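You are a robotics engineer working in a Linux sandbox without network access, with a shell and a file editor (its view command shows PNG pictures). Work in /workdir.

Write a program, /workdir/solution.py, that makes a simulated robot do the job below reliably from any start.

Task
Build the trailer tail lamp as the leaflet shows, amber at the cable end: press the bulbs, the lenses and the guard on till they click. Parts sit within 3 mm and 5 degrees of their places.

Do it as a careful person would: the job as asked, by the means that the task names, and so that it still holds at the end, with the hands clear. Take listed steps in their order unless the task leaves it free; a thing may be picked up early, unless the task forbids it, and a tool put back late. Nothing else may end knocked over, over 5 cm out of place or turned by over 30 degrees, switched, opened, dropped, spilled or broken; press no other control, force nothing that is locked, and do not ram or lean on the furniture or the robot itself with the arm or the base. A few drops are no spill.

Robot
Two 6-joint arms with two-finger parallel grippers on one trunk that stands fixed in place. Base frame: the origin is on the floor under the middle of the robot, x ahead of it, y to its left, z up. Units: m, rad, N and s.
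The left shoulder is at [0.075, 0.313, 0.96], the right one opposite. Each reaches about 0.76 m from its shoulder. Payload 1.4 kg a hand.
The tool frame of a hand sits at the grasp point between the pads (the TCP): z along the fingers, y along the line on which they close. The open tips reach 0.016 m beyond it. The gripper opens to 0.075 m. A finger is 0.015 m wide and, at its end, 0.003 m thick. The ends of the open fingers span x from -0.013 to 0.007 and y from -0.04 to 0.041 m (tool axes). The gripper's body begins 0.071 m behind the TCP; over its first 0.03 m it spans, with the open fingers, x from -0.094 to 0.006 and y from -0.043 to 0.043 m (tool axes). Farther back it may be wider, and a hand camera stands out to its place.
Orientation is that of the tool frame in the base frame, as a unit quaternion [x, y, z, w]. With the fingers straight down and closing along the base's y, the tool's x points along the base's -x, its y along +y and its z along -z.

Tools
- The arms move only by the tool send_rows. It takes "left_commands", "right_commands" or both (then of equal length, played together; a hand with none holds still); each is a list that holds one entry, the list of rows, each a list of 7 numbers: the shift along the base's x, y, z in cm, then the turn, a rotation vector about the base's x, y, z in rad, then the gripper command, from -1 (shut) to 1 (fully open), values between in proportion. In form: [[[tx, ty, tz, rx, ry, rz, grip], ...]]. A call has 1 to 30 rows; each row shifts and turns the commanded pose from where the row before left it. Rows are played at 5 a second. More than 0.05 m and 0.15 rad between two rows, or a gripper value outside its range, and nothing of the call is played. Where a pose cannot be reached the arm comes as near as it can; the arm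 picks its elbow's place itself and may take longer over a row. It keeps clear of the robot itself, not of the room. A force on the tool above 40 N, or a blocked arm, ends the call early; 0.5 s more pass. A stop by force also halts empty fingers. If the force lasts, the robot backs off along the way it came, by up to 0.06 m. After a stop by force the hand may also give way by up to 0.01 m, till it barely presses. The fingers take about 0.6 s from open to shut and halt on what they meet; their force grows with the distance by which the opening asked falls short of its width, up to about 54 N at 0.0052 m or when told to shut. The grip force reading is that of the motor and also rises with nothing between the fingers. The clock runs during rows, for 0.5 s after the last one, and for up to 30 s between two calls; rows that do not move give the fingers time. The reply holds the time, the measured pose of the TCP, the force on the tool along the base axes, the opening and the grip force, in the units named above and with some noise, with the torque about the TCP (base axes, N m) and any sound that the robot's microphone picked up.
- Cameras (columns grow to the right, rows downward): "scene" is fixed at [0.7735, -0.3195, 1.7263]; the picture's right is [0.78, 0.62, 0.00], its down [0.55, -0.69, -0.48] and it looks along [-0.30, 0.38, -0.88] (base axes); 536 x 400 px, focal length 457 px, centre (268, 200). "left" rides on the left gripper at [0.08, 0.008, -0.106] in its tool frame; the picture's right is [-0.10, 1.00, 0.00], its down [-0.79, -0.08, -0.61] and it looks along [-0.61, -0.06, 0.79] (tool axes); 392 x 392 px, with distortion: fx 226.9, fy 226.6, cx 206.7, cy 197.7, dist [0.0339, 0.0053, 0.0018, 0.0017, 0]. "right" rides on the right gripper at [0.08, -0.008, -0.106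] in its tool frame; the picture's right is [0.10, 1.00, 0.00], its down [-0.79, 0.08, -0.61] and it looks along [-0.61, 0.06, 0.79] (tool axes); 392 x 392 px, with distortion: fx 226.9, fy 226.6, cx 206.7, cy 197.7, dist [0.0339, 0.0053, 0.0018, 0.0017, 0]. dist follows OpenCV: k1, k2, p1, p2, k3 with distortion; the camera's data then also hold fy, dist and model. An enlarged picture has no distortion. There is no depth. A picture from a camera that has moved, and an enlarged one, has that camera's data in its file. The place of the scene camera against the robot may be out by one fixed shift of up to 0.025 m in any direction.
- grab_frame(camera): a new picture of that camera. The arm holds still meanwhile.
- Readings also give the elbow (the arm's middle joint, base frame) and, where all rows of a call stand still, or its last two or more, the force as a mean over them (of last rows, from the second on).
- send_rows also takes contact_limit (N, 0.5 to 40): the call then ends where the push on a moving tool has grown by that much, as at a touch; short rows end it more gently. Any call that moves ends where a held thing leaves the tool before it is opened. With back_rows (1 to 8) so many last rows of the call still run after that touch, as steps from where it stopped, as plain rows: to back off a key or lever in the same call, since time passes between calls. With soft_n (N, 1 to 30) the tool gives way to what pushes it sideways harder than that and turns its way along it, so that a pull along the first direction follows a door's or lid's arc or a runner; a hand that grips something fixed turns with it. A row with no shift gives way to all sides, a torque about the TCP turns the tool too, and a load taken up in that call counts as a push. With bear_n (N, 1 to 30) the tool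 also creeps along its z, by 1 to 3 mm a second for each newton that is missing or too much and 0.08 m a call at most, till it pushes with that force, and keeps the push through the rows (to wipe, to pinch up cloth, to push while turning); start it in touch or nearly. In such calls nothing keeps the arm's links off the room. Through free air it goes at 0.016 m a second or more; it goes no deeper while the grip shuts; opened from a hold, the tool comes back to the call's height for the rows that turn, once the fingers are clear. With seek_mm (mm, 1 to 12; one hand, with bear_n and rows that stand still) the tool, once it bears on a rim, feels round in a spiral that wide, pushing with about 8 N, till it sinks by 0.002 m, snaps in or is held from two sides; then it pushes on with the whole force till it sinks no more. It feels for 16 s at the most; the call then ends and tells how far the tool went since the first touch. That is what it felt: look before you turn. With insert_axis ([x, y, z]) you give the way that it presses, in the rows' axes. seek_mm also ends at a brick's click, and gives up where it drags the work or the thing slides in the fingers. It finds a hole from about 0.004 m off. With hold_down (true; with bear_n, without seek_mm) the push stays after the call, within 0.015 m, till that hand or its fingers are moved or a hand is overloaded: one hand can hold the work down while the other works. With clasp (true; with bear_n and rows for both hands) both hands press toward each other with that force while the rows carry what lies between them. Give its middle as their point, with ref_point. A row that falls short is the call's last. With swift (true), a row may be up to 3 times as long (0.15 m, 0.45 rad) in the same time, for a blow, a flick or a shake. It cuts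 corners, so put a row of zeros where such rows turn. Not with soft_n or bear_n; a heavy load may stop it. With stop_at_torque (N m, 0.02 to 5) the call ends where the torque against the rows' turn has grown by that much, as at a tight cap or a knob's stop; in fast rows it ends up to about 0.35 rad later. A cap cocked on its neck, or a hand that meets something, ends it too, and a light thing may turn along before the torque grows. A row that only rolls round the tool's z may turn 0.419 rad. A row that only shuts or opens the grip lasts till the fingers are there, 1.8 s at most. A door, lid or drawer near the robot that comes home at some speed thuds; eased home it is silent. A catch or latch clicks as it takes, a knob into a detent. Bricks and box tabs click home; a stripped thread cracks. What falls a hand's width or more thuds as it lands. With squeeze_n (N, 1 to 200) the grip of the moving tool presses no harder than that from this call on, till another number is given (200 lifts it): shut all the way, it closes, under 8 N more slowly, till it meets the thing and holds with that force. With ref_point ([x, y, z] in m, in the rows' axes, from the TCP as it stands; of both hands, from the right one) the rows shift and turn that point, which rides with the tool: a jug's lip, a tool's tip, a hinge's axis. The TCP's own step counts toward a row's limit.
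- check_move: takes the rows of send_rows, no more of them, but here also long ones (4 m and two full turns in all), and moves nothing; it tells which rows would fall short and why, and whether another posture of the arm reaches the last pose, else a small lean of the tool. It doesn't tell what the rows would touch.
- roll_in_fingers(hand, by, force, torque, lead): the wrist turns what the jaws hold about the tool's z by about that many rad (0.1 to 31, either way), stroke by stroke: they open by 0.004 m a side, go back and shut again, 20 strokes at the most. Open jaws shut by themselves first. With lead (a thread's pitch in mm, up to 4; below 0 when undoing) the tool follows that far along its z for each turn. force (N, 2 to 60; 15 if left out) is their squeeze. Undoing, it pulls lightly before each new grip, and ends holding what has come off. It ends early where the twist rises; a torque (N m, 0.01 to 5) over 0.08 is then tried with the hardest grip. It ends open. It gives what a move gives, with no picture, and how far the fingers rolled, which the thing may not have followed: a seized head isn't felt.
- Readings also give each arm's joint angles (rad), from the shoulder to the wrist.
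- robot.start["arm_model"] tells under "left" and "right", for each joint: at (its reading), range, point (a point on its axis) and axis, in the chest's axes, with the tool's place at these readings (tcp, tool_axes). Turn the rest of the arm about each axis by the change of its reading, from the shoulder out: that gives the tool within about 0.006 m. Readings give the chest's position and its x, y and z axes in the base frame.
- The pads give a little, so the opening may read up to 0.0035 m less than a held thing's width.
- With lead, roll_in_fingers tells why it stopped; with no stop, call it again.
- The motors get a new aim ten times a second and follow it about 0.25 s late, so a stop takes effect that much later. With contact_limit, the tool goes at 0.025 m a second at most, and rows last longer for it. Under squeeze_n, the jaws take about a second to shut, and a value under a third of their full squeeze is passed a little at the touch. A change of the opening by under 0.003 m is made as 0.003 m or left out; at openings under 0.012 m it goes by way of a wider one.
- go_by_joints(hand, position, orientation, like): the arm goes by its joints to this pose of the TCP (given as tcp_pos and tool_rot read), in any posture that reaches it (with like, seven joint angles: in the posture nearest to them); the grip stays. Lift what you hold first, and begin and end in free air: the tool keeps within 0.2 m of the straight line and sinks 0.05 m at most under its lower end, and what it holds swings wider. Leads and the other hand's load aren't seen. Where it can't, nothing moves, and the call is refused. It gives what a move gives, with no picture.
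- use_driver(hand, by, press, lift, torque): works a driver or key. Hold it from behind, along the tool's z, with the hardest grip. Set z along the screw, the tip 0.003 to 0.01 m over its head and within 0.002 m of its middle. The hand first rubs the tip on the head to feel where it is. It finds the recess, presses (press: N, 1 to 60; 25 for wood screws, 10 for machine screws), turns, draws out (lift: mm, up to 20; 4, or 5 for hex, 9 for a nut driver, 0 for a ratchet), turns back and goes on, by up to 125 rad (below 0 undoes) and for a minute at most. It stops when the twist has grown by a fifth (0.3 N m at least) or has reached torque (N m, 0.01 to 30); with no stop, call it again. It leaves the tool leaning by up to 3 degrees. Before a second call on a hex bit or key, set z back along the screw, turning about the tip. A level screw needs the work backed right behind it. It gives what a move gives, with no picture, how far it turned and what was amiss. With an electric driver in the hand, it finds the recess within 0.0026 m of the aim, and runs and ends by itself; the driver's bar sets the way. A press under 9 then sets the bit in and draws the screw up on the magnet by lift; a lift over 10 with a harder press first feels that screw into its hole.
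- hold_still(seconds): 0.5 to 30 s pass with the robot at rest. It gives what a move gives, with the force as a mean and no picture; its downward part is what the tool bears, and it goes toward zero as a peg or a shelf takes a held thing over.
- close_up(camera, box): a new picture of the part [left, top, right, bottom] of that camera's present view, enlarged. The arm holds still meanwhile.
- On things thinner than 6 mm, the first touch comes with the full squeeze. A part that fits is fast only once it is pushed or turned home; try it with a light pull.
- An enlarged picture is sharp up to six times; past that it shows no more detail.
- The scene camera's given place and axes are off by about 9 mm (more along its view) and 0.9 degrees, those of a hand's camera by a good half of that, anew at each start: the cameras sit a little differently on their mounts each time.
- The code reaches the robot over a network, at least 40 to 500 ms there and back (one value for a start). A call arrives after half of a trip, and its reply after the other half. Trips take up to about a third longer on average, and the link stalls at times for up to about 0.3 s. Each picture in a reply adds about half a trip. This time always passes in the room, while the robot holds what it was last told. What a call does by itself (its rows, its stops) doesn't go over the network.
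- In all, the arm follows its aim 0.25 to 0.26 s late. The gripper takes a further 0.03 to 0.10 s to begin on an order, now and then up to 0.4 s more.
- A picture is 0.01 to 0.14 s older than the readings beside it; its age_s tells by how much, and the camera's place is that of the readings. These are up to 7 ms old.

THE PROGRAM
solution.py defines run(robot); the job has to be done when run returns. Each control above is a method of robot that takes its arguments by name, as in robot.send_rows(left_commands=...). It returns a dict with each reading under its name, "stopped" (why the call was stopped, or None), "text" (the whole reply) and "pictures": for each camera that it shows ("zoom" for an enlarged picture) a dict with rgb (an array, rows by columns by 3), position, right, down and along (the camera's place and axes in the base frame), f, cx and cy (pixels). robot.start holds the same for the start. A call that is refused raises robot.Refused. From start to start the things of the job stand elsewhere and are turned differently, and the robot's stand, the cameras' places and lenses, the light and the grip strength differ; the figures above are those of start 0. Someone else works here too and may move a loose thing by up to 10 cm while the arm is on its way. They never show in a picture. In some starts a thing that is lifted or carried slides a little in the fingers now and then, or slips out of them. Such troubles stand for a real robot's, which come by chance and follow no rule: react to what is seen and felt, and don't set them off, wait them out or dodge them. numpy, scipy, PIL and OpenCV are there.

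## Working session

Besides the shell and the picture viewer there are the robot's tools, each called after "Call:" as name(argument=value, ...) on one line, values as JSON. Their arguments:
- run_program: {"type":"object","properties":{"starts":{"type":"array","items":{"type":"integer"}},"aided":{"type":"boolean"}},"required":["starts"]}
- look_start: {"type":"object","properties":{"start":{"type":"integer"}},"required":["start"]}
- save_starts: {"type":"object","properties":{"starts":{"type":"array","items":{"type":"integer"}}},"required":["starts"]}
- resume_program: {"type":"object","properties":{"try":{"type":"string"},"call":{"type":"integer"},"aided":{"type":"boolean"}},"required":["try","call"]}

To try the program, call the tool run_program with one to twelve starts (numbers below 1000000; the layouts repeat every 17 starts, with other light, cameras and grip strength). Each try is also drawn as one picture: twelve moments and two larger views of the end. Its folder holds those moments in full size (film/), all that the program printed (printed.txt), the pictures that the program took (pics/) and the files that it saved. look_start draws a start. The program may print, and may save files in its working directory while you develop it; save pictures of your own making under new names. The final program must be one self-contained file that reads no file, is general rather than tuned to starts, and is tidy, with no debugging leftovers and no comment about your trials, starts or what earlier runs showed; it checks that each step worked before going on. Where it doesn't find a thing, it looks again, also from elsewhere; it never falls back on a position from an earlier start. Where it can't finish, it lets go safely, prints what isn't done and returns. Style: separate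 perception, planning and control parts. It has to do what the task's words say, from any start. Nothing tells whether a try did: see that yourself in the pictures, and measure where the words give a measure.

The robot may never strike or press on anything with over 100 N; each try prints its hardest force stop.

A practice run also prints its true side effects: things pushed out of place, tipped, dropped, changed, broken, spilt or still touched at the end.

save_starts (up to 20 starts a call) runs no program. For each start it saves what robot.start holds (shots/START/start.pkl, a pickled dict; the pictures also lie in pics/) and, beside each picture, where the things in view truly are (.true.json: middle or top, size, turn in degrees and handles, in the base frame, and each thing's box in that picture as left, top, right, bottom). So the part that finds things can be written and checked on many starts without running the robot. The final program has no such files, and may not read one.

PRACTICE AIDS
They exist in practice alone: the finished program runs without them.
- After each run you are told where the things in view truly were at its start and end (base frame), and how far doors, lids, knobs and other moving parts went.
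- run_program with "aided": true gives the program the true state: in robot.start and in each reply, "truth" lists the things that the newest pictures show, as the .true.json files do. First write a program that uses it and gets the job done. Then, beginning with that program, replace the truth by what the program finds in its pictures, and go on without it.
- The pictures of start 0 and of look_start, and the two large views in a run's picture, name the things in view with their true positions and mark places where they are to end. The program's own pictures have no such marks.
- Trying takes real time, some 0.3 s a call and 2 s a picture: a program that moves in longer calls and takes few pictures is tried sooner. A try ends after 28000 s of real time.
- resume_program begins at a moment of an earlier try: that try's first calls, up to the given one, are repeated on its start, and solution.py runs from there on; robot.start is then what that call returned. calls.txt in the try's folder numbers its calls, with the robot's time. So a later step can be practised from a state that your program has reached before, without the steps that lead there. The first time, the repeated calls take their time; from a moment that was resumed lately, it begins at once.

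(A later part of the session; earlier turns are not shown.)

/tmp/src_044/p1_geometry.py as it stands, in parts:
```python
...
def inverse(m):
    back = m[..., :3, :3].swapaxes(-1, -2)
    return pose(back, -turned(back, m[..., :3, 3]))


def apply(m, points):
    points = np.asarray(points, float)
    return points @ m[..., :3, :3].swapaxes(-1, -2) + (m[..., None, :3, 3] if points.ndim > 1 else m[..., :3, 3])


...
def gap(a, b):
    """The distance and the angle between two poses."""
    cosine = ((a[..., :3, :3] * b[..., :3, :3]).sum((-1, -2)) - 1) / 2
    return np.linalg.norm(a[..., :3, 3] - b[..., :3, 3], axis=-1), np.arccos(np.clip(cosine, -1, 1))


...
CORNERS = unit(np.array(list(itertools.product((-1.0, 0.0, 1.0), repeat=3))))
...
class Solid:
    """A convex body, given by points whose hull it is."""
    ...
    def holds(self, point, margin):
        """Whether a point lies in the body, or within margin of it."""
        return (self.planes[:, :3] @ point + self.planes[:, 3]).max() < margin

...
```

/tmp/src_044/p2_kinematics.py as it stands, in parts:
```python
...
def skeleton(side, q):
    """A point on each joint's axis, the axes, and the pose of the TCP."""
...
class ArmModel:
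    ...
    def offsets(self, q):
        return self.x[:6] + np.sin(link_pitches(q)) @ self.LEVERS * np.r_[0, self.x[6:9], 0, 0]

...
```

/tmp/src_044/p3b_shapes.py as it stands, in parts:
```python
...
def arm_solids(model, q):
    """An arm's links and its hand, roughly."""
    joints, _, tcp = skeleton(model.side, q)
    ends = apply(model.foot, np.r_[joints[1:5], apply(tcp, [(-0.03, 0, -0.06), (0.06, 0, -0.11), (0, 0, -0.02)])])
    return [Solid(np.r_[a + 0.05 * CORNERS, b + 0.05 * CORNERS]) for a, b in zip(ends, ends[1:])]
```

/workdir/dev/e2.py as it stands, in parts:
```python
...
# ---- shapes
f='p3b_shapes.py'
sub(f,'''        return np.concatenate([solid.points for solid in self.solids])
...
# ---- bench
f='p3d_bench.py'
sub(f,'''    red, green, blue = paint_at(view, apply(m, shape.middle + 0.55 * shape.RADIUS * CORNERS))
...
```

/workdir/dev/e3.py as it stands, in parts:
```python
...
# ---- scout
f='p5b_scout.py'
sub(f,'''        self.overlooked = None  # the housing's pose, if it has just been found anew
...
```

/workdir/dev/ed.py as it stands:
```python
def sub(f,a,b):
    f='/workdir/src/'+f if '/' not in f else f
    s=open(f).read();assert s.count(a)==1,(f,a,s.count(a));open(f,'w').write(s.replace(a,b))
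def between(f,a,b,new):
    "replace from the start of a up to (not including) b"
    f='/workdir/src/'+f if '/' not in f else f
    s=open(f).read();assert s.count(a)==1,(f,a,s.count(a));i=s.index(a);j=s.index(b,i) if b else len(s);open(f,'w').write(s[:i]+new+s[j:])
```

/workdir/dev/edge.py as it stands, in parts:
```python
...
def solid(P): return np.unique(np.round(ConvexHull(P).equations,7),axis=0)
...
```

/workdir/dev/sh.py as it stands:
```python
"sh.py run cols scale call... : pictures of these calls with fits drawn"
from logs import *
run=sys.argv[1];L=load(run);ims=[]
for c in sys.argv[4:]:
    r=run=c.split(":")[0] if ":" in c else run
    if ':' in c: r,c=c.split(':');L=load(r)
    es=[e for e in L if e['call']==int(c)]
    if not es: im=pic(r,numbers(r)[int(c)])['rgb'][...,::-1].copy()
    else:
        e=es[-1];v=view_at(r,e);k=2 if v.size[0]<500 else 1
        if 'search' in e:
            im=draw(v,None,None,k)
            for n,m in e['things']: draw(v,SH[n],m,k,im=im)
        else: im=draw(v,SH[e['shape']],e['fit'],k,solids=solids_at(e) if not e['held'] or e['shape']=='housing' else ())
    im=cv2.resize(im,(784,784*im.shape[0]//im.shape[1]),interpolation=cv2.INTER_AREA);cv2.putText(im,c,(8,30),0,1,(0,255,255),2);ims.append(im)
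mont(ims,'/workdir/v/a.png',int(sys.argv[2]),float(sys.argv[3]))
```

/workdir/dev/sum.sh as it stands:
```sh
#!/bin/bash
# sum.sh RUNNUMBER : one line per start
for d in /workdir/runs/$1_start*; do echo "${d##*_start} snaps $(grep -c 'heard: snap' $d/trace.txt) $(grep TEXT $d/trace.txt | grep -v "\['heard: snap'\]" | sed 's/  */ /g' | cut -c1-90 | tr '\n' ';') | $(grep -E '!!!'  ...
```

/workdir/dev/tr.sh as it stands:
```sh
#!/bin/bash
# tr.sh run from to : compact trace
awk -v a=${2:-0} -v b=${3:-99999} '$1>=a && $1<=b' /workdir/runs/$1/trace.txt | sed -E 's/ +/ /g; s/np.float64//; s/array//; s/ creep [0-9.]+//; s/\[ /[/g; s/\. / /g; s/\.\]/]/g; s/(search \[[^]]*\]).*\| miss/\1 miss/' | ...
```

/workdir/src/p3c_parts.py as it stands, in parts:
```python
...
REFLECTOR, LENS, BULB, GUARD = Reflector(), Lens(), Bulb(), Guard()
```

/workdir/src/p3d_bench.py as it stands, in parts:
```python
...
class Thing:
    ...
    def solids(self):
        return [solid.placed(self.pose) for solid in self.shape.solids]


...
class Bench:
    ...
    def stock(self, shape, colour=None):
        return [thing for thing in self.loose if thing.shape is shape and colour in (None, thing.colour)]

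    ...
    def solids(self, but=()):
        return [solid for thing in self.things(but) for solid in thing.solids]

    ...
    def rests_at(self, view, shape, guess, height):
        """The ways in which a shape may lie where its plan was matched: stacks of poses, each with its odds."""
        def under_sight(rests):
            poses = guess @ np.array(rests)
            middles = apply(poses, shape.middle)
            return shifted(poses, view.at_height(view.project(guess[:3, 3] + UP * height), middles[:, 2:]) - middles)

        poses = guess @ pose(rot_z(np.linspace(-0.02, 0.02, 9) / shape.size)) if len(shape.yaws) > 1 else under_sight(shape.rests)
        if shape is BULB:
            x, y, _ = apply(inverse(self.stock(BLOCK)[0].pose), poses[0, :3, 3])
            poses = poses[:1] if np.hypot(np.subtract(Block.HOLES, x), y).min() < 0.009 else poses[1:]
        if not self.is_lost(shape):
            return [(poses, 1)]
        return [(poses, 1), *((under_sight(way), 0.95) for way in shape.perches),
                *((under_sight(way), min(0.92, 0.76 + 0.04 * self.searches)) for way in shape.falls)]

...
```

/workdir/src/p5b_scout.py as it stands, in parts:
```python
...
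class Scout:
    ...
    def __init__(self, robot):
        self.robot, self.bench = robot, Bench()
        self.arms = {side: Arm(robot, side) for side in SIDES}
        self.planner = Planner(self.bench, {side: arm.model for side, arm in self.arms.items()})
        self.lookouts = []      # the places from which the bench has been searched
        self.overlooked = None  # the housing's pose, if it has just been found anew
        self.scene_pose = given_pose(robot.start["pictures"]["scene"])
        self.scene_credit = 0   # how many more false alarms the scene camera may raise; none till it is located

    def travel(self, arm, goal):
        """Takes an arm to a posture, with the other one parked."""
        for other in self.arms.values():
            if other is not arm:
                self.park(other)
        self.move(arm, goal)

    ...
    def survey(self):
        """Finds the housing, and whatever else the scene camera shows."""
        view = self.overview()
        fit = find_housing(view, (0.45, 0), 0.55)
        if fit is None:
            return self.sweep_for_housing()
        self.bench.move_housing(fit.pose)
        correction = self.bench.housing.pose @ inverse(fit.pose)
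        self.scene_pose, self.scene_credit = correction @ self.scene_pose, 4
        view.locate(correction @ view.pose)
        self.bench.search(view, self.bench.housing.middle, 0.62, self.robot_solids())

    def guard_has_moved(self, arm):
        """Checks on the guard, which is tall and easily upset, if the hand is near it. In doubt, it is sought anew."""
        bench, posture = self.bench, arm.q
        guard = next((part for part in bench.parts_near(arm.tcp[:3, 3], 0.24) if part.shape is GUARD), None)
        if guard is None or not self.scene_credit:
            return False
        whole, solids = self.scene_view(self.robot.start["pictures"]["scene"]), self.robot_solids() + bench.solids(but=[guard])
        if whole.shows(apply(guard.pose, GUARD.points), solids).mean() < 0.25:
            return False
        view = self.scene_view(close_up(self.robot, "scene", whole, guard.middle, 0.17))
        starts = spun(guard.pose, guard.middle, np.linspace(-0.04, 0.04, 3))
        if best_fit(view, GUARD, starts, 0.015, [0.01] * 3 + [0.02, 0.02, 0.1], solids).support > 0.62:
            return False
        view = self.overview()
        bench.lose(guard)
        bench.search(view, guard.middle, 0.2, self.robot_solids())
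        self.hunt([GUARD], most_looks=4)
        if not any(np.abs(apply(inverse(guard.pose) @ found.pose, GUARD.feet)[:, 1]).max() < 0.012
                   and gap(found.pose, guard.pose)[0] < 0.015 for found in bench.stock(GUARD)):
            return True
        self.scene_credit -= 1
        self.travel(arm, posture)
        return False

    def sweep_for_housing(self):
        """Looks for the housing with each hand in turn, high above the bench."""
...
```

View /workdir/v/a.png

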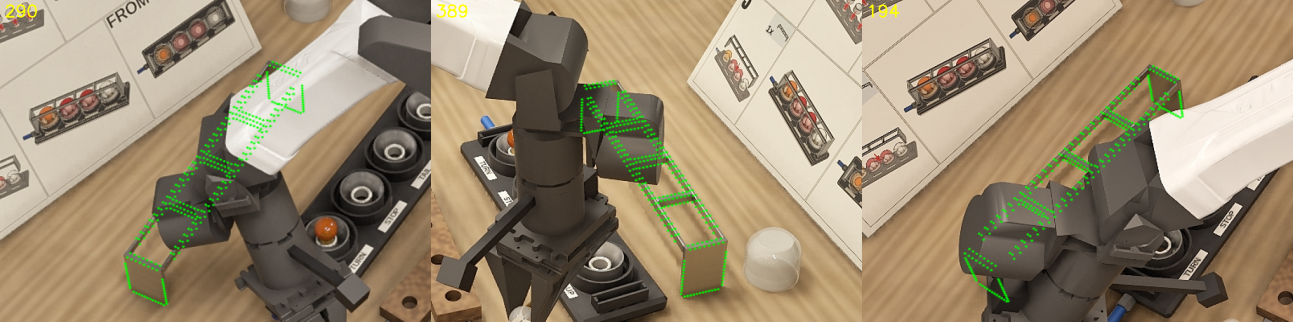

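```bash
cd /workdir/dev && export OMP_NUM_THREADS=1 && cat > e.py <<'E'
from ed import *
between('p3b_shapes.py','    """An arm\'s links and its hand, roughly."""',None,'''    """An arm's links, the motor that stands out from its wrist, and its hand, roughly."""
    joints, axes, tcp = skeleton(model.side, q + model.offsets(q))
    hand = apply(tcp, [(-0.03, 0, -0.06), (0.06, 0, -0.11), (0, 0, -0.02)])
    ends = apply(model.foot, np.array([*joints[1:5], joints[4] - 0.06 * axes[4], joints[4], *hand]))
    return [Solid(np.r_[a + 0.05 * CORNERS, b + 0.05 * CORNERS]) for a, b in zip(ends, ends[1:])]

''')
between('p5b_scout.py','        if not any(np.abs(apply(inverse(guard.pose) @ found.pose','        self.travel(arm, posture)','''        self.scene_credit -= 1
        if not any(np.abs(apply(inverse(guard.pose) @ found.pose, GUARD.feet)[:, 1]).max() < 0.012
                   and gap(found.pose, guard.pose)[0] < 0.015 for found in bench.stock(GUARD)):
            return True
''')
sub('p5b_scout.py','correction @ self.scene_pose, 4','correction @ self.scene_pose, 6')
sub('p5b_scout.py','how many more false alarms','how many more alarms')
sub('p3d_bench.py','''        return [(poses, 1), *((under_sight(way), 0.95) for way in shape.perches),
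''','''        below = apply(guess, np.linspace(shape.feet[0], shape.feet[-1], 9))
        may_perch = shape.perches and any(solid.holds(point, 0.04) for solid in self.solids(but=self.stock(shape)) for point in below)
        return [(poses, 1), *((under_sight(way), 0.95) for way in shape.perches if may_perch),
''')
E
tail -3 ../src/p3b_shapes.py | cat -A | cut -c1-50; python3 e.py; grep -n "^CORNERS" ../src/*.py; cd ..; ./build.sh
```

```text
    joints, _, tcp = skeleton(model.side, q)$
    ends = apply(model.foot, np.r_[joints[1:5], ap
    return [Solid(np.r_[a + 0.05 * CORNERS, b + 0.
../src/p1_geometry.py:83:CORNERS = unit(np.array(list(itertools.product((-1.0, 0.0, 1.0), repeat=3))))
2523 solution.py
```

Call:
run_program(starts=[90,91,92,93,94,95,96,97,98,99])

```text
start 90: the program ran to its end; ended at 1523 s after 751 calls; force stops 0; side effects: none; picture: runs/045_start90/film.png
truly, at the start (base frame, m): tail lamp housing middle [0.43, -0.26, 0.757], turned -90.0 degrees; reflector middle [0.475, -0.011, 0.751], turned 131.0 degrees; reflector middle [0.573, 0.06, 0.751], turned 157.0 degrees; reflector middle [0.305, -0.074, 0.751], turned 159.0 degrees; amber bulb middle [0.363, -0.326, 0.751], turned -26.0 degrees; amber lens middle [0.369, -0.629, 0.763], turned 131.0 degrees; clear bulb middle [0.365, -0.188, 0.75], turned -16.0 degrees; red lens middle [0.507, -0.501, 0.763], turned -47.0 degrees; clear bulb middle [0.317, -0.458, 0.75], turned -63.0 degrees; red lens middle [0.404, -0.514, 0.763], turned -94.0 degrees; clear bulb middle [0.261, -0.242, 0.75], turned -143.0 degrees; white lens middle [0.628, -0.526, 0.763], turned 118.0 degrees; stone guard middle [0.577, -0.206, 0.771], turned -112.0 degrees
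truly, at the end (base frame, m): tail lamp housing middle [0.43, -0.26, 0.757], turned -90.0 degrees; reflector middle [0.43, -0.314, 0.769], turned -102.0 degrees; reflector middle [0.43, -0.246, 0.769], turned -54.0 degrees; reflector middle [0.429, -0.382, 0.769], turned 21.0 degrees; reflector middle [0.431, -0.178, 0.769], turned -17.0 degrees; amber bulb middle [0.431, -0.178, 0.778], turned 111.0 degrees; amber lens middle [0.431, -0.178, 0.785], turned 162.0 degrees; clear bulb middle [0.43, -0.382, 0.778], turned 106.0 degrees; red lens middle [0.43, -0.314, 0.785], turned 170.0 degrees; clear bulb middle [0.43, -0.314, 0.778], turned 107.0 degrees; red lens middle [0.43, -0.246, 0.785], turned -118.0 degrees; clear bulb middle [0.43, -0.246, 0.778], turned 97.0 degrees; white lens middle [0.43, -0.382, 0.785], turned 77.0 degrees; stone guard middle [0.43, -0.28, 0.789], turned -90.0 degrees
Setback: the lens is not where it was
The lamp is built.

start 91: the program ran to its end; ended at 1578 s after 637 calls; force stops 0; side effects: none; picture: runs/045_start91/film.png
truly, at the start (base frame, m): tail lamp housing middle [0.453, -0.281, 0.757], turned -90.0 degrees; reflector middle [0.542, 0.063, 0.751], turned 173.0 degrees; reflector middle [0.379, 0.114, 0.751], turned -119.0 degrees; reflector middle [0.461, 0.085, 0.751], turned 173.0 degrees; reflector middle [0.292, -0.023, 0.751], turned 10.0 degrees; amber bulb middle [0.315, -0.308, 0.765], turned -90.0 degrees; amber lens middle [0.346, -0.608, 0.763], turned 41.0 degrees; clear bulb middle [0.351, -0.243, 0.75], turned -152.0 degrees; red lens middle [0.573, -0.681, 0.763], turned -171.0 degrees; clear bulb middle [0.312, -0.46, 0.75], turned 174.0 degrees; red lens middle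 [0.462, -0.624, 0.763], turned 35.0 degrees; clear bulb middle [0.315, -0.252, 0.765], turned -90.0 degrees; white lens middle [0.593, -0.513, 0.763], turned 131.0 degrees; stone guard middle [0.581, -0.282, 0.771], turned 105.0 degrees
truly, at the end (base frame, m): tail lamp housing middle [0.454, -0.281, 0.757], turned -90.0 degrees; amber bulb middle [0.455, -0.199, 0.778], turned -104.0 degrees; amber lens middle [0.455, -0.199, 0.785], turned -59.0 degrees; clear bulb middle [0.453, -0.403, 0.778], turned 108.0 degrees; red lens middle [0.453, -0.335, 0.785], turned -37.0 degrees; clear bulb middle [0.453, -0.335, 0.778], turned 115.0 degrees; red lens middle [0.454, -0.267, 0.785], turned 91.0 degrees; clear bulb middle [0.454, -0.267, 0.778], turned 130.0 degrees; white lens middle [0.453, -0.403, 0.785], turned 154.0 degrees; stone guard middle [0.454, -0.301, 0.789], turned 90.0 degrees
Setback: the reflector is not where it was
The lamp is built.

start 92: the program ran to its end; ended at 1445 s after 683 calls; force stops 0; side effects: none; picture: runs/045_start92/film.png
truly, at the start (base frame, m): tail lamp housing middle [0.38, -0.26, 0.757], turned -90.0 degrees; reflector middle [0.186, -0.331, 0.751], turned -128.0 degrees; reflector middle [0.483, 0.003, 0.751], turned -17.0 degrees; reflector middle [0.636, -0.028, 0.751], turned 146.0 degrees; reflector middle [0.577, -0.101, 0.751], turned -172.0 degrees; amber bulb middle [0.265, -0.308, 0.765], turned -90.0 degrees; amber lens middle [0.281, -0.541, 0.763], turned 122.0 degrees; clear bulb middle [0.3, -0.207, 0.751], turned -115.0 degrees; red lens middle [0.587, -0.636, 0.763], turned -96.0 degrees; clear bulb middle [0.299, -0.412, 0.75], turned -149.0 degrees; red lens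 middle [0.494, -0.607, 0.763], turned -26.0 degrees; clear bulb middle [0.265, -0.252, 0.765], turned -90.0 degrees; white lens middle [0.598, -0.522, 0.763], turned -128.0 degrees; stone guard middle [0.52, -0.316, 0.771], turned 80.0 degrees
truly, at the end (base frame, m): tail lamp housing middle [0.38, -0.26, 0.757], turned -90.0 degrees; reflector middle [0.38, -0.381, 0.769], turned 142.0 degrees; amber bulb middle [0.38, -0.178, 0.778], turned -97.0 degrees; amber lens middle [0.38, -0.178, 0.785], turned 89.0 degrees; clear bulb middle [0.38, -0.382, 0.778], turned 19.0 degrees; red lens middle [0.38, -0.314, 0.785], turned 13.0 degrees; clear bulb middle [0.38, -0.314, 0.778], turned -105.0 degrees; red lens middle [0.38, -0.246, 0.785], turned 127.0 degrees; clear bulb middle [0.38, -0.246, 0.778], turned -99.0 degrees; white lens middle [0.38, -0.382, 0.785], turned 147.0 degrees; stone guard middle [0.38, -0.28, 0.789], turned 90.0 degrees
The lamp is built.

start 93: the program ran to its end; ended at 1625 s after 669 calls; force stops 0; side effects: none; picture: runs/045_start93/film.png
truly, at the start (base frame, m): tail lamp housing middle [0.38, 0.24, 0.757], turned -90.0 degrees; reflector middle [0.191, 0.29, 0.751], turned -20.0 degrees; reflector middle [0.459, 0.506, 0.751], turned -19.0 degrees; reflector middle [0.572, 0.391, 0.751], turned 17.0 degrees; reflector middle [0.446, 0.595, 0.751], turned 39.0 degrees; amber bulb middle [0.265, 0.192, 0.765], turned -90.0 degrees; amber lens middle [0.437, -0.143, 0.763], turned -120.0 degrees; clear bulb middle [0.304, 0.311, 0.75], turned -66.0 degrees; red lens middle [0.633, -0.183, 0.763], turned -4.0 degrees; clear bulb middle [0.314, 0.115, 0.75], turned -8.0 degrees; red lens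 middle [0.483, 0.053, 0.763], turned -71.0 degrees; clear bulb middle [0.265, 0.248, 0.765], turned -90.0 degrees; white lens middle [0.602, -0.088, 0.763], turned -26.0 degrees; stone guard middle [0.493, 0.269, 0.771], turned 90.0 degrees
truly, at the end (base frame, m): tail lamp housing middle [0.381, 0.24, 0.757], turned -90.0 degrees; reflector middle [0.38, 0.186, 0.769], turned -66.0 degrees; amber lens middle [0.381, 0.322, 0.785], turned -46.0 degrees; clear bulb middle [0.381, 0.186, 0.778], turned 126.0 degrees; red lens middle [0.381, 0.117, 0.785], turned 60.0 degrees; red lens middle [0.381, 0.254, 0.785], turned -28.0 degrees; white lens middle [0.602, -0.088, 0.763], turned -26.0 degrees; stone guard middle [0.493, 0.269, 0.771], turned 90.0 degrees
Setback: the reflector is not where it was
Setback: the bulb is not where it was
Setback: the lens is not where it was
Setback: the lens is hidden from this side
Setback: the lens is hidden from this side
Setback: the lens is hidden from this side
Setback: the lens is hidden from this side
Setback: the lens is hidden from this side
Setback: the lens is hidden from this side
Setback: the lens is hidden from this side
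Setback: the lens is hidden from this side
Setback: the lens is hidden from this side
Setback: the lens is hidden from this side
Not done: red lens, clear lens, guard

start 94: the program ran to its end; ended at 1577 s after 685 calls; force stops 0; side effects: none; picture: runs/045_start94/film.png
truly, at the start (base frame, m): tail lamp housing middle [0.446, 0.087, 0.757], turned -94.0 degrees; reflector middle [0.32, 0.251, 0.751], turned -35.0 degrees; reflector middle [0.602, 0.324, 0.751], turned -48.0 degrees; reflector middle [0.461, 0.396, 0.751], turned -17.0 degrees; reflector middle [0.525, 0.321, 0.751], turned -82.0 degrees; amber bulb middle [0.262, 0.012, 0.75], turned -110.0 degrees; amber lens middle [0.428, -0.269, 0.763], turned 174.0 degrees; clear bulb middle [0.246, 0.159, 0.75], turned -169.0 degrees; red lens middle [0.574, -0.367, 0.763], turned -102.0 degrees; clear bulb middle [0.33, -0.13, 0.75], turned -126.0 degrees; red lens middle [0.454, -0.182, 0.763], turned -7.0 degrees; clear bulb middle [0.257, -0.046, 0.75], turned -132.0 degrees; white lens middle [0.608, -0.118, 0.763], turned -36.0 degrees; stone guard middle [0.567, 0.097, 0.771], turned -82.0 degrees
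truly, at the end (base frame, m): tail lamp housing middle [0.446, 0.087, 0.757], turned -94.0 degrees; reflector middle [0.439, -0.035, 0.769], turned -134.0 degrees; amber lens middle [0.452, 0.169, 0.785], turned -117.0 degrees; red lens middle [0.443, 0.033, 0.785], turned 13.0 degrees; red lens middle [0.447, 0.101, 0.785], turned 91.0 degrees; clear bulb middle [0.438, -0.035, 0.778], turned -167.0 degrees; white lens middle [0.438, -0.035, 0.785], turned 8.0 degrees; stone guard middle [0.445, 0.067, 0.789], turned -94.0 degrees
Setback: the bulb did not go into its seat
Setback: the bulb did not go into its seat
Setback: the lens did not go into its seat
The lamp is built.

start 95: the program ran to its end; ended at 1412 s after 681 calls; force stops 0; side effects: none; picture: runs/045_start95/film.png
truly, at the start (base frame, m): tail lamp housing middle [0.392, -0.243, 0.757], turned -89.0 degrees; reflector middle [0.588, -0.296, 0.751], turned -100.0 degrees; reflector middle [0.275, -0.114, 0.751], turned 42.0 degrees; reflector middle [0.44, -0.011, 0.751], turned -6.0 degrees; reflector middle [0.564, 0.035, 0.751], turned 139.0 degrees; amber bulb middle [0.305, -0.302, 0.75], turned -30.0 degrees; amber lens middle [0.38, -0.607, 0.763], turned -67.0 degrees; clear bulb middle [0.308, -0.19, 0.75], turned 135.0 degrees; red lens middle [0.386, -0.712, 0.763], turned 126.0 degrees; clear bulb middle [0.325, -0.462, 0.75], turned 135.0 degrees; red lens middle [0.476, -0.528, 0.763], turned -82.0 degrees; clear bulb middle [0.265, -0.252, 0.765], turned -90.0 degrees; white lens middle [0.652, -0.476, 0.763], turned -110.0 degrees; stone guard middle [0.501, -0.285, 0.771], turned -87.0 degrees
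truly, at the end (base frame, m): tail lamp housing middle [0.392, -0.243, 0.757], turned -89.0 degrees; reflector middle [0.391, -0.228, 0.769], turned 176.0 degrees; reflector middle [0.39, -0.161, 0.769], turned -125.0 degrees; reflector middle [0.393, -0.297, 0.769], turned -82.0 degrees; reflector middle [0.394, -0.364, 0.769], turned 16.0 degrees; amber bulb middle [0.39, -0.161, 0.778], turned 178.0 degrees; amber lens middle [0.39, -0.161, 0.785], turned -17.0 degrees; clear bulb middle [0.395, -0.365, 0.778], turned -14.0 degrees; red lens middle [0.393, -0.297, 0.785], turned -17.0 degrees; red lens middle [0.392, -0.229, 0.785], turned 120.0 degrees; clear bulb middle [0.392, -0.229, 0.778], turned -96.0 degrees; white lens middle [0.395, -0.365, 0.785], turned -44.0 degrees; stone guard middle [0.392, -0.263, 0.789], turned -89.0 degrees
Setback: the reflector is not where it was
The lamp is built.

start 96: the program ran to its end; ended at 1396 s after 667 calls; force stops 0; side effects: none; picture: runs/045_start96/film.png
truly, at the start (base frame, m): tail lamp housing middle [0.39, -0.287, 0.757], turned -85.0 degrees; reflector middle [0.345, -0.055, 0.751], turned -58.0 degrees; reflector middle [0.524, 0.103, 0.751], turned -148.0 degrees; reflector middle [0.342, 0.046, 0.751], turned 156.0 degrees; reflector middle [0.548, -0.095, 0.751], turned 17.0 degrees; amber bulb middle [0.223, -0.331, 0.751], turned 63.0 degrees; amber lens middle [0.316, -0.671, 0.763], turned -102.0 degrees; clear bulb middle [0.265, -0.196, 0.765], turned -90.0 degrees; red lens middle [0.471, -0.646, 0.763], turned 110.0 degrees; clear bulb middle [0.268, -0.466, 0.75], turned 154.0 degrees; red lens middle [0.256, -0.585, 0.763], turned 28.0 degrees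; clear bulb middle [0.209, -0.275, 0.75], turned -130.0 degrees; white lens middle [0.425, -0.558, 0.763], turned 9.0 degrees; stone guard middle [0.546, -0.32, 0.771], turned -103.0 degrees
truly, at the end (base frame, m): tail lamp housing middle [0.391, -0.287, 0.757], turned -85.0 degrees; reflector middle [0.402, -0.409, 0.769], turned 74.0 degrees; reflector middle [0.396, -0.341, 0.769], turned -125.0 degrees; amber lens middle [0.384, -0.206, 0.785], turned 173.0 degrees; red lens middle [0.396, -0.341, 0.785], turned -130.0 degrees; red lens middle [0.39, -0.273, 0.785], turned 90.0 degrees; white lens middle [0.402, -0.409, 0.785], turned -114.0 degrees; stone guard middle [0.393, -0.307, 0.789], turned -85.0 degrees
Setback: the bulb did not go into its seat
Setback: the bulb did not go into its seat
The lamp is built.

start 97: the program ran to its end; ended at 1685 s after 718 calls; force stops 0; side effects: none; picture: runs/045_start97/film.png
truly, at the start (base frame, m): tail lamp housing middle [0.389, 0.088, 0.757], turned -49.0 degrees; reflector middle [0.411, 0.342, 0.751], turned -2.0 degrees; reflector middle [0.614, 0.158, 0.751], turned -133.0 degrees; reflector middle [0.343, 0.397, 0.751], turned -5.0 degrees; amber bulb middle [0.334, -0.03, 0.765], turned -45.0 degrees; amber lens middle [0.647, -0.291, 0.763], turned 78.0 degrees; red lens middle [0.774, -0.198, 0.763], turned -46.0 degrees; clear bulb middle [0.432, -0.119, 0.75], turned -73.0 degrees; red lens middle [0.513, -0.156, 0.763], turned -11.0 degrees; clear bulb middle [0.258, 0.091, 0.75], turned 33.0 degrees; white lens middle [0.571, -0.071, 0.763], turned 42.0 degrees; stone guard middle [0.489, 0.143, 0.771], turned -42.0 degrees; leaflet middle [0.611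, 0.381, 0.873], turned -45.0 degrees
truly, at the end (base frame, m): tail lamp housing middle [0.39, 0.088, 0.757], turned -49.0 degrees; reflector middle [0.471, -0.004, 0.769], turned -128.0 degrees; amber lens middle [0.335, 0.149, 0.785], turned 132.0 degrees; clear bulb middle [0.47, -0.004, 0.778], turned 119.0 degrees; red lens middle [0.425, 0.047, 0.785], turned 31.0 degrees; red lens middle [0.38, 0.098, 0.785], turned 38.0 degrees; white lens middle [0.47, -0.004, 0.785], turned 70.0 degrees; stone guard middle [0.403, 0.073, 0.789], turned -48.0 degrees; end cover middle [-0.262, 0.735, 0.755], turned -45.0 degrees; carb cleaner can middle [0.219, 0.87, 0.838], turned -36.0 degrees
Setback: the bulb is not where it was
The lamp is built.

start 98: the program ran to its end; ended at 1598 s after 721 calls; force stops 0; side effects: none; picture: runs/045_start98/film.png
truly, at the start (base frame, m): tail lamp housing middle [0.502, -0.165, 0.757], turned -92.0 degrees; reflector middle [0.687, 0.081, 0.751], turned 10.0 degrees; reflector middle [0.508, 0.215, 0.751], turned -64.0 degrees; reflector middle [0.52, 0.074, 0.751], turned -139.0 degrees; reflector middle [0.608, 0.164, 0.751], turned 148.0 degrees; amber bulb middle [0.325, -0.207, 0.75], turned -107.0 degrees; amber lens middle [0.394, -0.53, 0.763], turned 136.0 degrees; clear bulb middle [0.402, -0.034, 0.75], turned 100.0 degrees; red lens middle [0.507, -0.557, 0.763], turned -176.0 degrees; clear bulb middle [0.414, -0.338, 0.75], turned 91.0 degrees; red lens middle [0.493, -0.419, 0.763], turned 110.0 degrees; clear bulb middle [0.365, -0.152, 0.765], turned -90.0 degrees; white lens middle [0.694, -0.442, 0.763], turned 26.0 degrees; stone guard middle [0.624, -0.117, 0.771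], turned -95.0 degrees
truly, at the end (base frame, m): tail lamp housing middle [0.503, -0.165, 0.757], turned -92.0 degrees; reflector middle [0.498, -0.287, 0.769], turned -89.0 degrees; reflector middle [0.503, -0.151, 0.769], turned -72.0 degrees; reflector middle [0.501, -0.219, 0.769], turned 171.0 degrees; amber lens middle [0.505, -0.083, 0.785], turned -86.0 degrees; clear bulb middle [0.501, -0.219, 0.778], turned 122.0 degrees; red lens middle [0.501, -0.219, 0.785], turned 166.0 degrees; clear bulb middle [0.499, -0.287, 0.778], turned -100.0 degrees; red lens middle [0.503, -0.151, 0.785], turned 122.0 degrees; clear bulb middle [0.503, -0.151, 0.778], turned 120.0 degrees; white lens middle [0.499, -0.287, 0.785], turned -25.0 degrees; stone guard middle [0.502, -0.185, 0.789], turned -92.0 degrees
Setback: the guard has been moved
Setback: the lens did not go into its seat
The lamp is built.

start 99: the program ran to its end; ended at 1717 s after 700 calls; force stops 0; side effects: none; picture: runs/045_start99/film.png
truly, at the start (base frame, m): tail lamp housing middle [0.458, 0.096, 0.757], turned -49.0 degrees; reflector middle [0.442, 0.446, 0.751], turned 116.0 degrees; reflector middle [0.31, 0.288, 0.751], turned 82.0 degrees; reflector middle [0.401, 0.355, 0.751], turned -97.0 degrees; reflector middle [0.234, 0.338, 0.751], turned -56.0 degrees; amber bulb middle [0.357, -0.072, 0.75], turned 122.0 degrees; amber lens middle [0.608, -0.167, 0.763], turned -44.0 degrees; clear bulb middle [0.215, 0.127, 0.75], turned -168.0 degrees; red lens middle [0.738, -0.175, 0.763], turned 172.0 degrees; clear bulb middle [0.445, -0.07, 0.765], turned -45.0 degrees; red lens middle [0.634, -0.082, 0.763], turned 50.0 degrees; clear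 bulb middle [0.284, -0.012, 0.751], turned -113.0 degrees; white lens middle [0.721, 0.03, 0.763], turned -33.0 degrees; stone guard middle [0.556, 0.181, 0.771], turned -44.0 degrees
truly, at the end (base frame, m): tail lamp housing middle [0.458, 0.096, 0.757], turned -49.0 degrees; reflector middle [0.538, 0.004, 0.769], turned 157.0 degrees; amber lens middle [0.405, 0.158, 0.785], turned -97.0 degrees; clear bulb middle [0.538, 0.004, 0.778], turned 140.0 degrees; red lens middle [0.494, 0.055, 0.785], turned -107.0 degrees; red lens middle [0.449, 0.106, 0.785], turned 24.0 degrees; white lens middle [0.538, 0.004, 0.785], turned 9.0 degrees; stone guard middle [0.472, 0.081, 0.789], turned -49.0 degrees; end cover middle [-0.191, 0.735, 0.755], turned -45.0 degrees; field yoke middle [-0.258, 0.824, 0.774], turned -45.0 degrees; solenoid plunger middle [-0.166, 0.887, 0.77], turned -45.0 degrees
Setback: the lens is not where it was
The lamp is built.
```

```bash
cd /workdir; dev/sum.sh 045 | cut -c1-260; grep "FIT lens" runs/045_start93/trace.txt; a=$(grep "FIT lens" runs/045_start93/trace.txt | sed -n 3p | awk '{print $1}'); W=170 dev/tr.sh 045_start93 $a 640
```

```text
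90 snaps 9  |  621 LOST lens ; 621 lens is not where it was;
91 snaps 9  |  102 LOST reflector ; 102 reflector is not where it was;
92 snaps 9  |  399 LOST guard ;
93 snaps 6  |  111 LOST reflector ; 111 reflector is not where it was; 399 LOST bulb ; 399 bulb is not where it was; 549 LOST lens ; 549 lens is not where it was; 622 TAKE BACK; 625 lens is hidden from this side; 628 lens is hidden from this side; 632 lens is 
94 snaps 9  |  271 bulb did not go into its seat; 282 bulb did not go into its seat; 536 lens did not go into its seat;
95 snaps 9  |  85 LOST reflector ; 85 reflector is not where it was; 400 LOST guard ; 456 LOST guard ;
96 snaps 9  |  337 bulb did not go into its seat; 413 bulb did not go into its seat;
97 snaps 9  |  349 LOST bulb ; 349 bulb is not where it was;
98 snaps 9  |  108 LOST guard ; 108 guard has been moved; 574 lens did not go into its seat;
99 snaps 9  |  469 LOST lens ; 469 lens is not where it was;
 455 === FIT lens amber -0.102 t=1088
 499 === FIT lens red -0.034 t=1186
 543 === FIT lens red 0.034 t=1283
 543 === FIT lens red 0.034 t=1283
 543 FETCH right cost 0.9 tilt 21 az 3 at [652 -185 740] w 56
 549 fit lens sup 0.09 q 0.12 [10.1 16.4 2.9] [0 1 14]
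 549 fit lens sup 0.15 q 0.13 [18.1 20.1 4.3] [-0 1 14]
 549 fit lens sup 0.09 q 0.13 [7 14.5 2.1] [2 0 -22]
 549 fit lens sup 0.09 q 0.12 [17.8 13.7 3.5] [-1 -0 -5]
 549 fit lens sup 0.09 q 0.11 [18.9 14 3.2] [-1 0 -1]
 549 !!! LOST lens [651.7 -184.6 740 ]
 549 !!! SETBACK the lens is not where it was
 555 search [656 -194 760] miss [] cpu 2
 555 FETCH right cost 1.1 tilt 31 az -19 at [656 -112 740] w 56
 558 fit lens sup 0.81 q 0.85 [-1.8 -4.3 -0.6] [-2 -2 22]
 563 miss 0.7/2.0 | v 1.3/2.3 0.6/-0.3 0.6/-0.3
 563 shut 55.2
 565 fit lens sup 0.78 q 0.85 [-0.2 -0.2 -0.2] [-3 -6 6]
 565 fit lens sup 0.81 q 0.86 [-0.2 -0.2 -0.2] [-3 -6 6]
 565 in hand [1.7 0.2 1.5 2.1 16.7 0.1]
 565 PUT right cost 1.0 tilt 32 az 44 at [400 188 765] w 56
 567 scene guard 0.87 [-0.3 0.5 0.5]
 568 fit housing sup 0.72 q 0.53 [-1.3 -1.6 0.6] [-2 -7 -2]
 569 fit lens sup 0.84 q 0.87 [0 -0.1 0 ] [2 5 3]
 569 in hand [1.7 0.2 1.5 2.1 16.7 0.1]
 574 miss 2.2/9.7 1.8/0.7 0.9/-1.5 0.6/0.9 |
 574 fit lens sup 0.78 q 0.83 [-0 -0.1 0 ] [2 2 4]
 574 fit lens sup 0.78 q 0.82 [0 -0 -0] [2 3 8]
 574 in hand [1.7 0.2 1.5 2.1 16.7 0.1]
 577 miss v 0.6/2.6 0.5/-0.8 0.5/-0.8
 577 fit lens sup 0.91 q 0.89 [-0.7 -1.3 0.2] [-3 4 -2]
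 577 in hand [1.7 0.2 1.5 2.1 16.7 0.1]
 580 miss 0.5/-0.8 0.5/-0.8 0.5/-0.8
 580 PRESS left cost 0.1 tilt 8 az -90 at [398 187 762] w 0
 585 scene guard 0.87 [-0.3 0.6 0.6]
 586 fit housing sup 0.75 q 0.50 [1.5 1.1 1.1] [6 -12 2]
 587 shut 0.0
 599 miss 2.3/1.6 0.8/1.7 |
 599 push -2.4,1.2,-7.9(0,0,1) 0.0,-0.5,-10.8(1,1,1) -0.0,-0.4,-11.1(0,1,4) -0.2,-0.0,-11.4(-2,1,6) -0.2,0.1,-11.6(1,0,10) -0.3,0.0,-11.7(1,0,10) -0.5,-0.1,-11.8(-2,1,12)
 600 PRESS left cost 0.1 tilt 8 az -90 at [400 188 762] w 0
 602 scene guard 0.87 [-0.3 0.6 0.6]
 603 fit housing sup 0.74 q 0.48 [-0.5 -0.2 0.6] [5 -10 -1]
 604 shut 0.0
 621 miss 1.9/6.0 1.2/-0.1 0.4/0.2 |
 621 push -4.1,2.0,-10.7(2,0,3) -4.0,1.5,-10.8(-1,1,4) -4.0,1.0,-11.0(-4,2,6) -3.9,0.8,-11.2(-4,2,8) -3.8,0.6,-11.2(-5,3,10) -3.4,0.7,-11.5(-7,3,12) -3.3,0.5,-11.4(-8,3,1
 622 !!! TAKE BACK
 622 FETCH left cost 0.1 tilt 0 az -90 at [399 188 765] w 56
 624 scene guard 0.87 [-0.4 0.7 0.6]
 625 !!! SETBACK the lens is hidden from this side
 625 FETCH left cost 0.1 tilt 0 az -55 at [399 188 765] w 56
 627 scene guard 0.87 [-0.4 0.6 0.6]
 628 !!! SETBACK the lens is hidden from this side
 628 FETCH left cost 0.1 tilt 0 az 64 at [399 188 765] w 56
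 631 scene guard 0.86 [-0.3 0.5 0.5]
 632 !!! SETBACK the lens is hidden from this side
 632 FETCH left cost 0.1 tilt 0 az -125 at [399 188 765] w 56
 635 scene guard 0.86 [-0.4 0.6 0.6]
 636 !!! SETBACK the lens is hidden from this side
 636 FETCH right cost 0.9 tilt 0 az -55 at [399 188 765] w 56
```

```bash
cd /workdir/dev && export OMP_NUM_THREADS=1 && python3 sh.py 045_start93 3 0.55 568 574 577 585 586 603; sed -n '575,600p' ../runs/045_start93/calls.txt | tr '\n' ';'
```

```text
575 1364.5 s send_rows;576 1366.5 s send_rows;577 1366.7 s close_up;578 1368.4 s send_rows;579 1369.5 s send_rows;580 1373.7 s send_rows;581 1380.5 s send_rows;582 1386.0 s send_rows;583 1393.0 s send_rows;584 1396.5 s send_rows;585 1396.8 s close_up;586 1397.2 s grab_frame;587 1398.3 s send_rows;588 1401.7 s send_rows;589 1405.0 s send_rows;590 1407.7 s send_rows;591 1409.2 s send_rows;592 1410.8 s send_rows;593 1412.3 s send_rows;594 1413.8 s send_rows;595 1415.3 s send_rows;596 1416.9 s send_rows;597 1418.4 s send_rows;598 1420.0 s send_rows;599 1422.5 s send_rows;600 1425.4 s send_rows;
```

View /workdir/v/a.png

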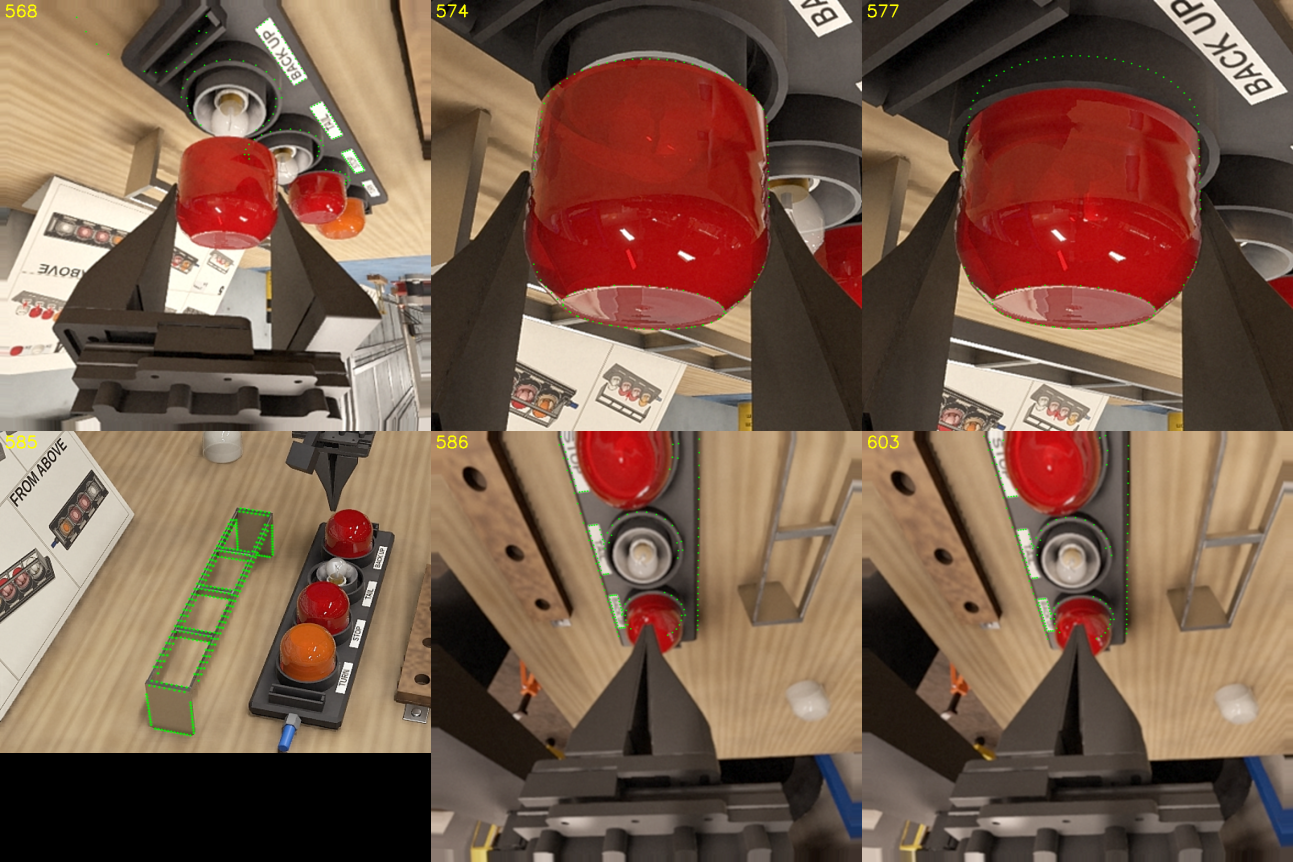

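```bash
cd /workdir && W=230 dev/tr.sh 045_start93 0 80; echo; grep -h " model " runs/04[45]*/trace.txt | sed -E 's/ +/ /g; s/\[ /[/; s/\.//g' | awk '{print $3,$4,"|",$5,"|",$14,$15,$16,"|",$17,$18,$19}' | paste - - | head -20
```

```text
 13 find_housing ('1.07', ([398.3, 221.3, 733.3]), (-90.1)) cpu 2
 13 search [398 221 760] miss ['block', 'bulbamber', 'bulbclear'] cpu 10
 13 CALIBRATE left
 19 find_housing ('1.04', ([372.6, 212.2, 744.7]), (-89.0)) cpu 2
 21 fit housing sup 0.94 q 0.85 [-1.5 -3.1 0.2] [-11 -8 -2]
 23 fit housing sup 0.76 q 0.73 [-2.5 4.1 -0.6] [-12 7 -2]
 25 fit housing sup 0.81 q 0.73 [3.1 1.6 -0.9] [-5 -12 -0]
 27 fit housing sup 0.78 q 0.69 [3.5 0.9 -0.2] [-7 -7 -0]
 29 fit housing sup 0.93 q 0.84 [-2 -0 -0.4] [2 9 -1]
 31 fit housing sup 0.90 q 0.83 [-1.2 -0.3 -0.9] [-1 4 1]
 33 fit housing sup 0.86 q 0.79 [0.1 -0.1 -0.9] [-0 2 -1]
 35 fit housing sup 0.87 q 0.81 [0.6 0.8 0.5] [2 -9 2]
 37 fit housing sup 0.84 q 0.77 [0.1 0.2 0.9] [6 -5 3]
 40 fit housing sup 0.82 q 0.78 [0.3 -0.3 0.1] [-2 -6 0]
 40 model 11 11 [-0 3 13 -57 -20 13 5 1 8 8 0 1 1 -17 -5 6 -2 -1 -3 -6 -6]
 40 CALIBRATE right
 48 find_housing ('0.91', ([392 , 176.1, 754.3]), (-88.6)) cpu 2
 50 fit housing sup 0.71 q 0.67 [-1.2 -2 0.6] [-4 2 -0]
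 52 fit housing sup 0.67 q 0.60 [1.1 2.3 -0.4] [-4 -13 2]
 54 fit housing sup 0.64 q 0.54 [0.6 -1.3 -0.9] [2 -14 -1]
 56 fit housing sup 0.79 q 0.76 [0.6 -0.9 -0.2] [-1 -3 1]
 58 fit housing sup 0.66 q 0.62 [2.2 2.5 -0.5] [1 -5 -3]
 60 fit housing sup 0.64 q 0.53 [-1.1 3.2 -0.4] [1 7 -4]
 62 fit housing sup 0.65 q 0.62 [1.8 -0.4 2.2] [-0 -9 -2]
 65 fit housing sup 0.58 q 0.56 [3.2 1.6 1.2] [-4 2 9]
 67 fit housing sup 0.61 q 0.59 [-2.5 -3.3 -0.7] [-5 9 -1]
 69 fit housing sup 0.49 q 0.48 [-1 -0.5 1.8] [2 1 -1]
 69 model 9 10 [-0 12 -2 74 -0 34 1 -4 1 33 69 1 -2 1 -3 0 1 -3 -6 2 2]
 77 search [387 171 760] miss [] cpu 6
 77 === FIT reflector -0.102 t=215
 77 FETCH left cost 0.0 tilt 11 az 54 at [478 507 740] w 46
 80 fit reflector sup 0.95 q 0.87 [0.6 2.9 2.3] [10 -6 9]

11 11 | [0 | -41 2 -0 | -2 -21 14	11 11 | [0 | -26 -6 -2 | -5 -8 4
11 11 | [0 | 8 19 4 | -2 -5 19	11 11 | [0 | 23 21 4 | 13 -20 16
10 11 | [0 | -2 -24 5 | -2 -9 3	11 11 | [-0 | 12 -29 2 | -8 -11 -3
11 11 | [-0 | 14 0 0 | 7 -9 -2	11 11 | [0 | 9 3 -7 | 3 -21 2
10 11 | [0 | -21 18 -1 | -5 -14 4	11 11 | [0 | -13 14 -2 | -6 -10 0
11 11 | [0 | -25 7 -1 | -2 -3 8	11 11 | [0 | -30 4 1 | -6 -6 12
11 11 | [0 | 32 5 -3 | -2 -12 13	11 11 | [0 | 5 5 5 | 10 -18 4
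11 11 | [0 | -12 2 3 | -3 -7 0	11 11 | [-0 | 10 1 -8 | -3 -12 -17
11 11 | [0 | -22 23 1 | -2 -15 8	11 11 | [0 | -28 22 9 | 11 -8 8
11 11 | [0 | 6 6 0 | 2 -21 18	11 11 | [0 | 9 10 2 | 6 -16 16
11 11 | [0 | 23 2 -4 | -7 -24 18	11 11 | [0 | 14 0 5 | 10 -12 12
11 11 | [0 | 25 -9 -2 | -1 -8 13	11 11 | [0 | 9 -7 5 | 4 -10 2
11 11 | [0 | 12 -19 1 | 0 2 16	11 11 | [0 | 14 -18 6 | 5 -16 9
11 11 | [-0 | 8 0 1 | 1 -17 -5	9 10 | [-0 | 33 69 1 | -2 1 -3
11 11 | [-0 | 9 0 1 | 6 -6 -1	11 11 | [-0 | 13 -4 0 | -6 -4 -3
11 11 | [0 | 11 -5 -1 | -1 -11 11	11 11 | [0 | -4 -8 4 | 11 -15 11
11 11 | [-0 | 11 9 2 | -0 -2 -4	11 11 | [-0 | 26 8 3 | 4 -11 -4
11 11 | [0 | 23 30 -2 | -3 -22 7	11 11 | [-0 | 33 22 -1 | -7 -7 -4
11 11 | [-0 | -17 -28 2 | -3 -10 -7	11 11 | [-0 | 16 -27 5 | 14 -17 -12
10 11 | [0 | -27 -17 5 | -4 -5 10	11 11 | [0 | -9 -23 2 | -8 -11 4
```

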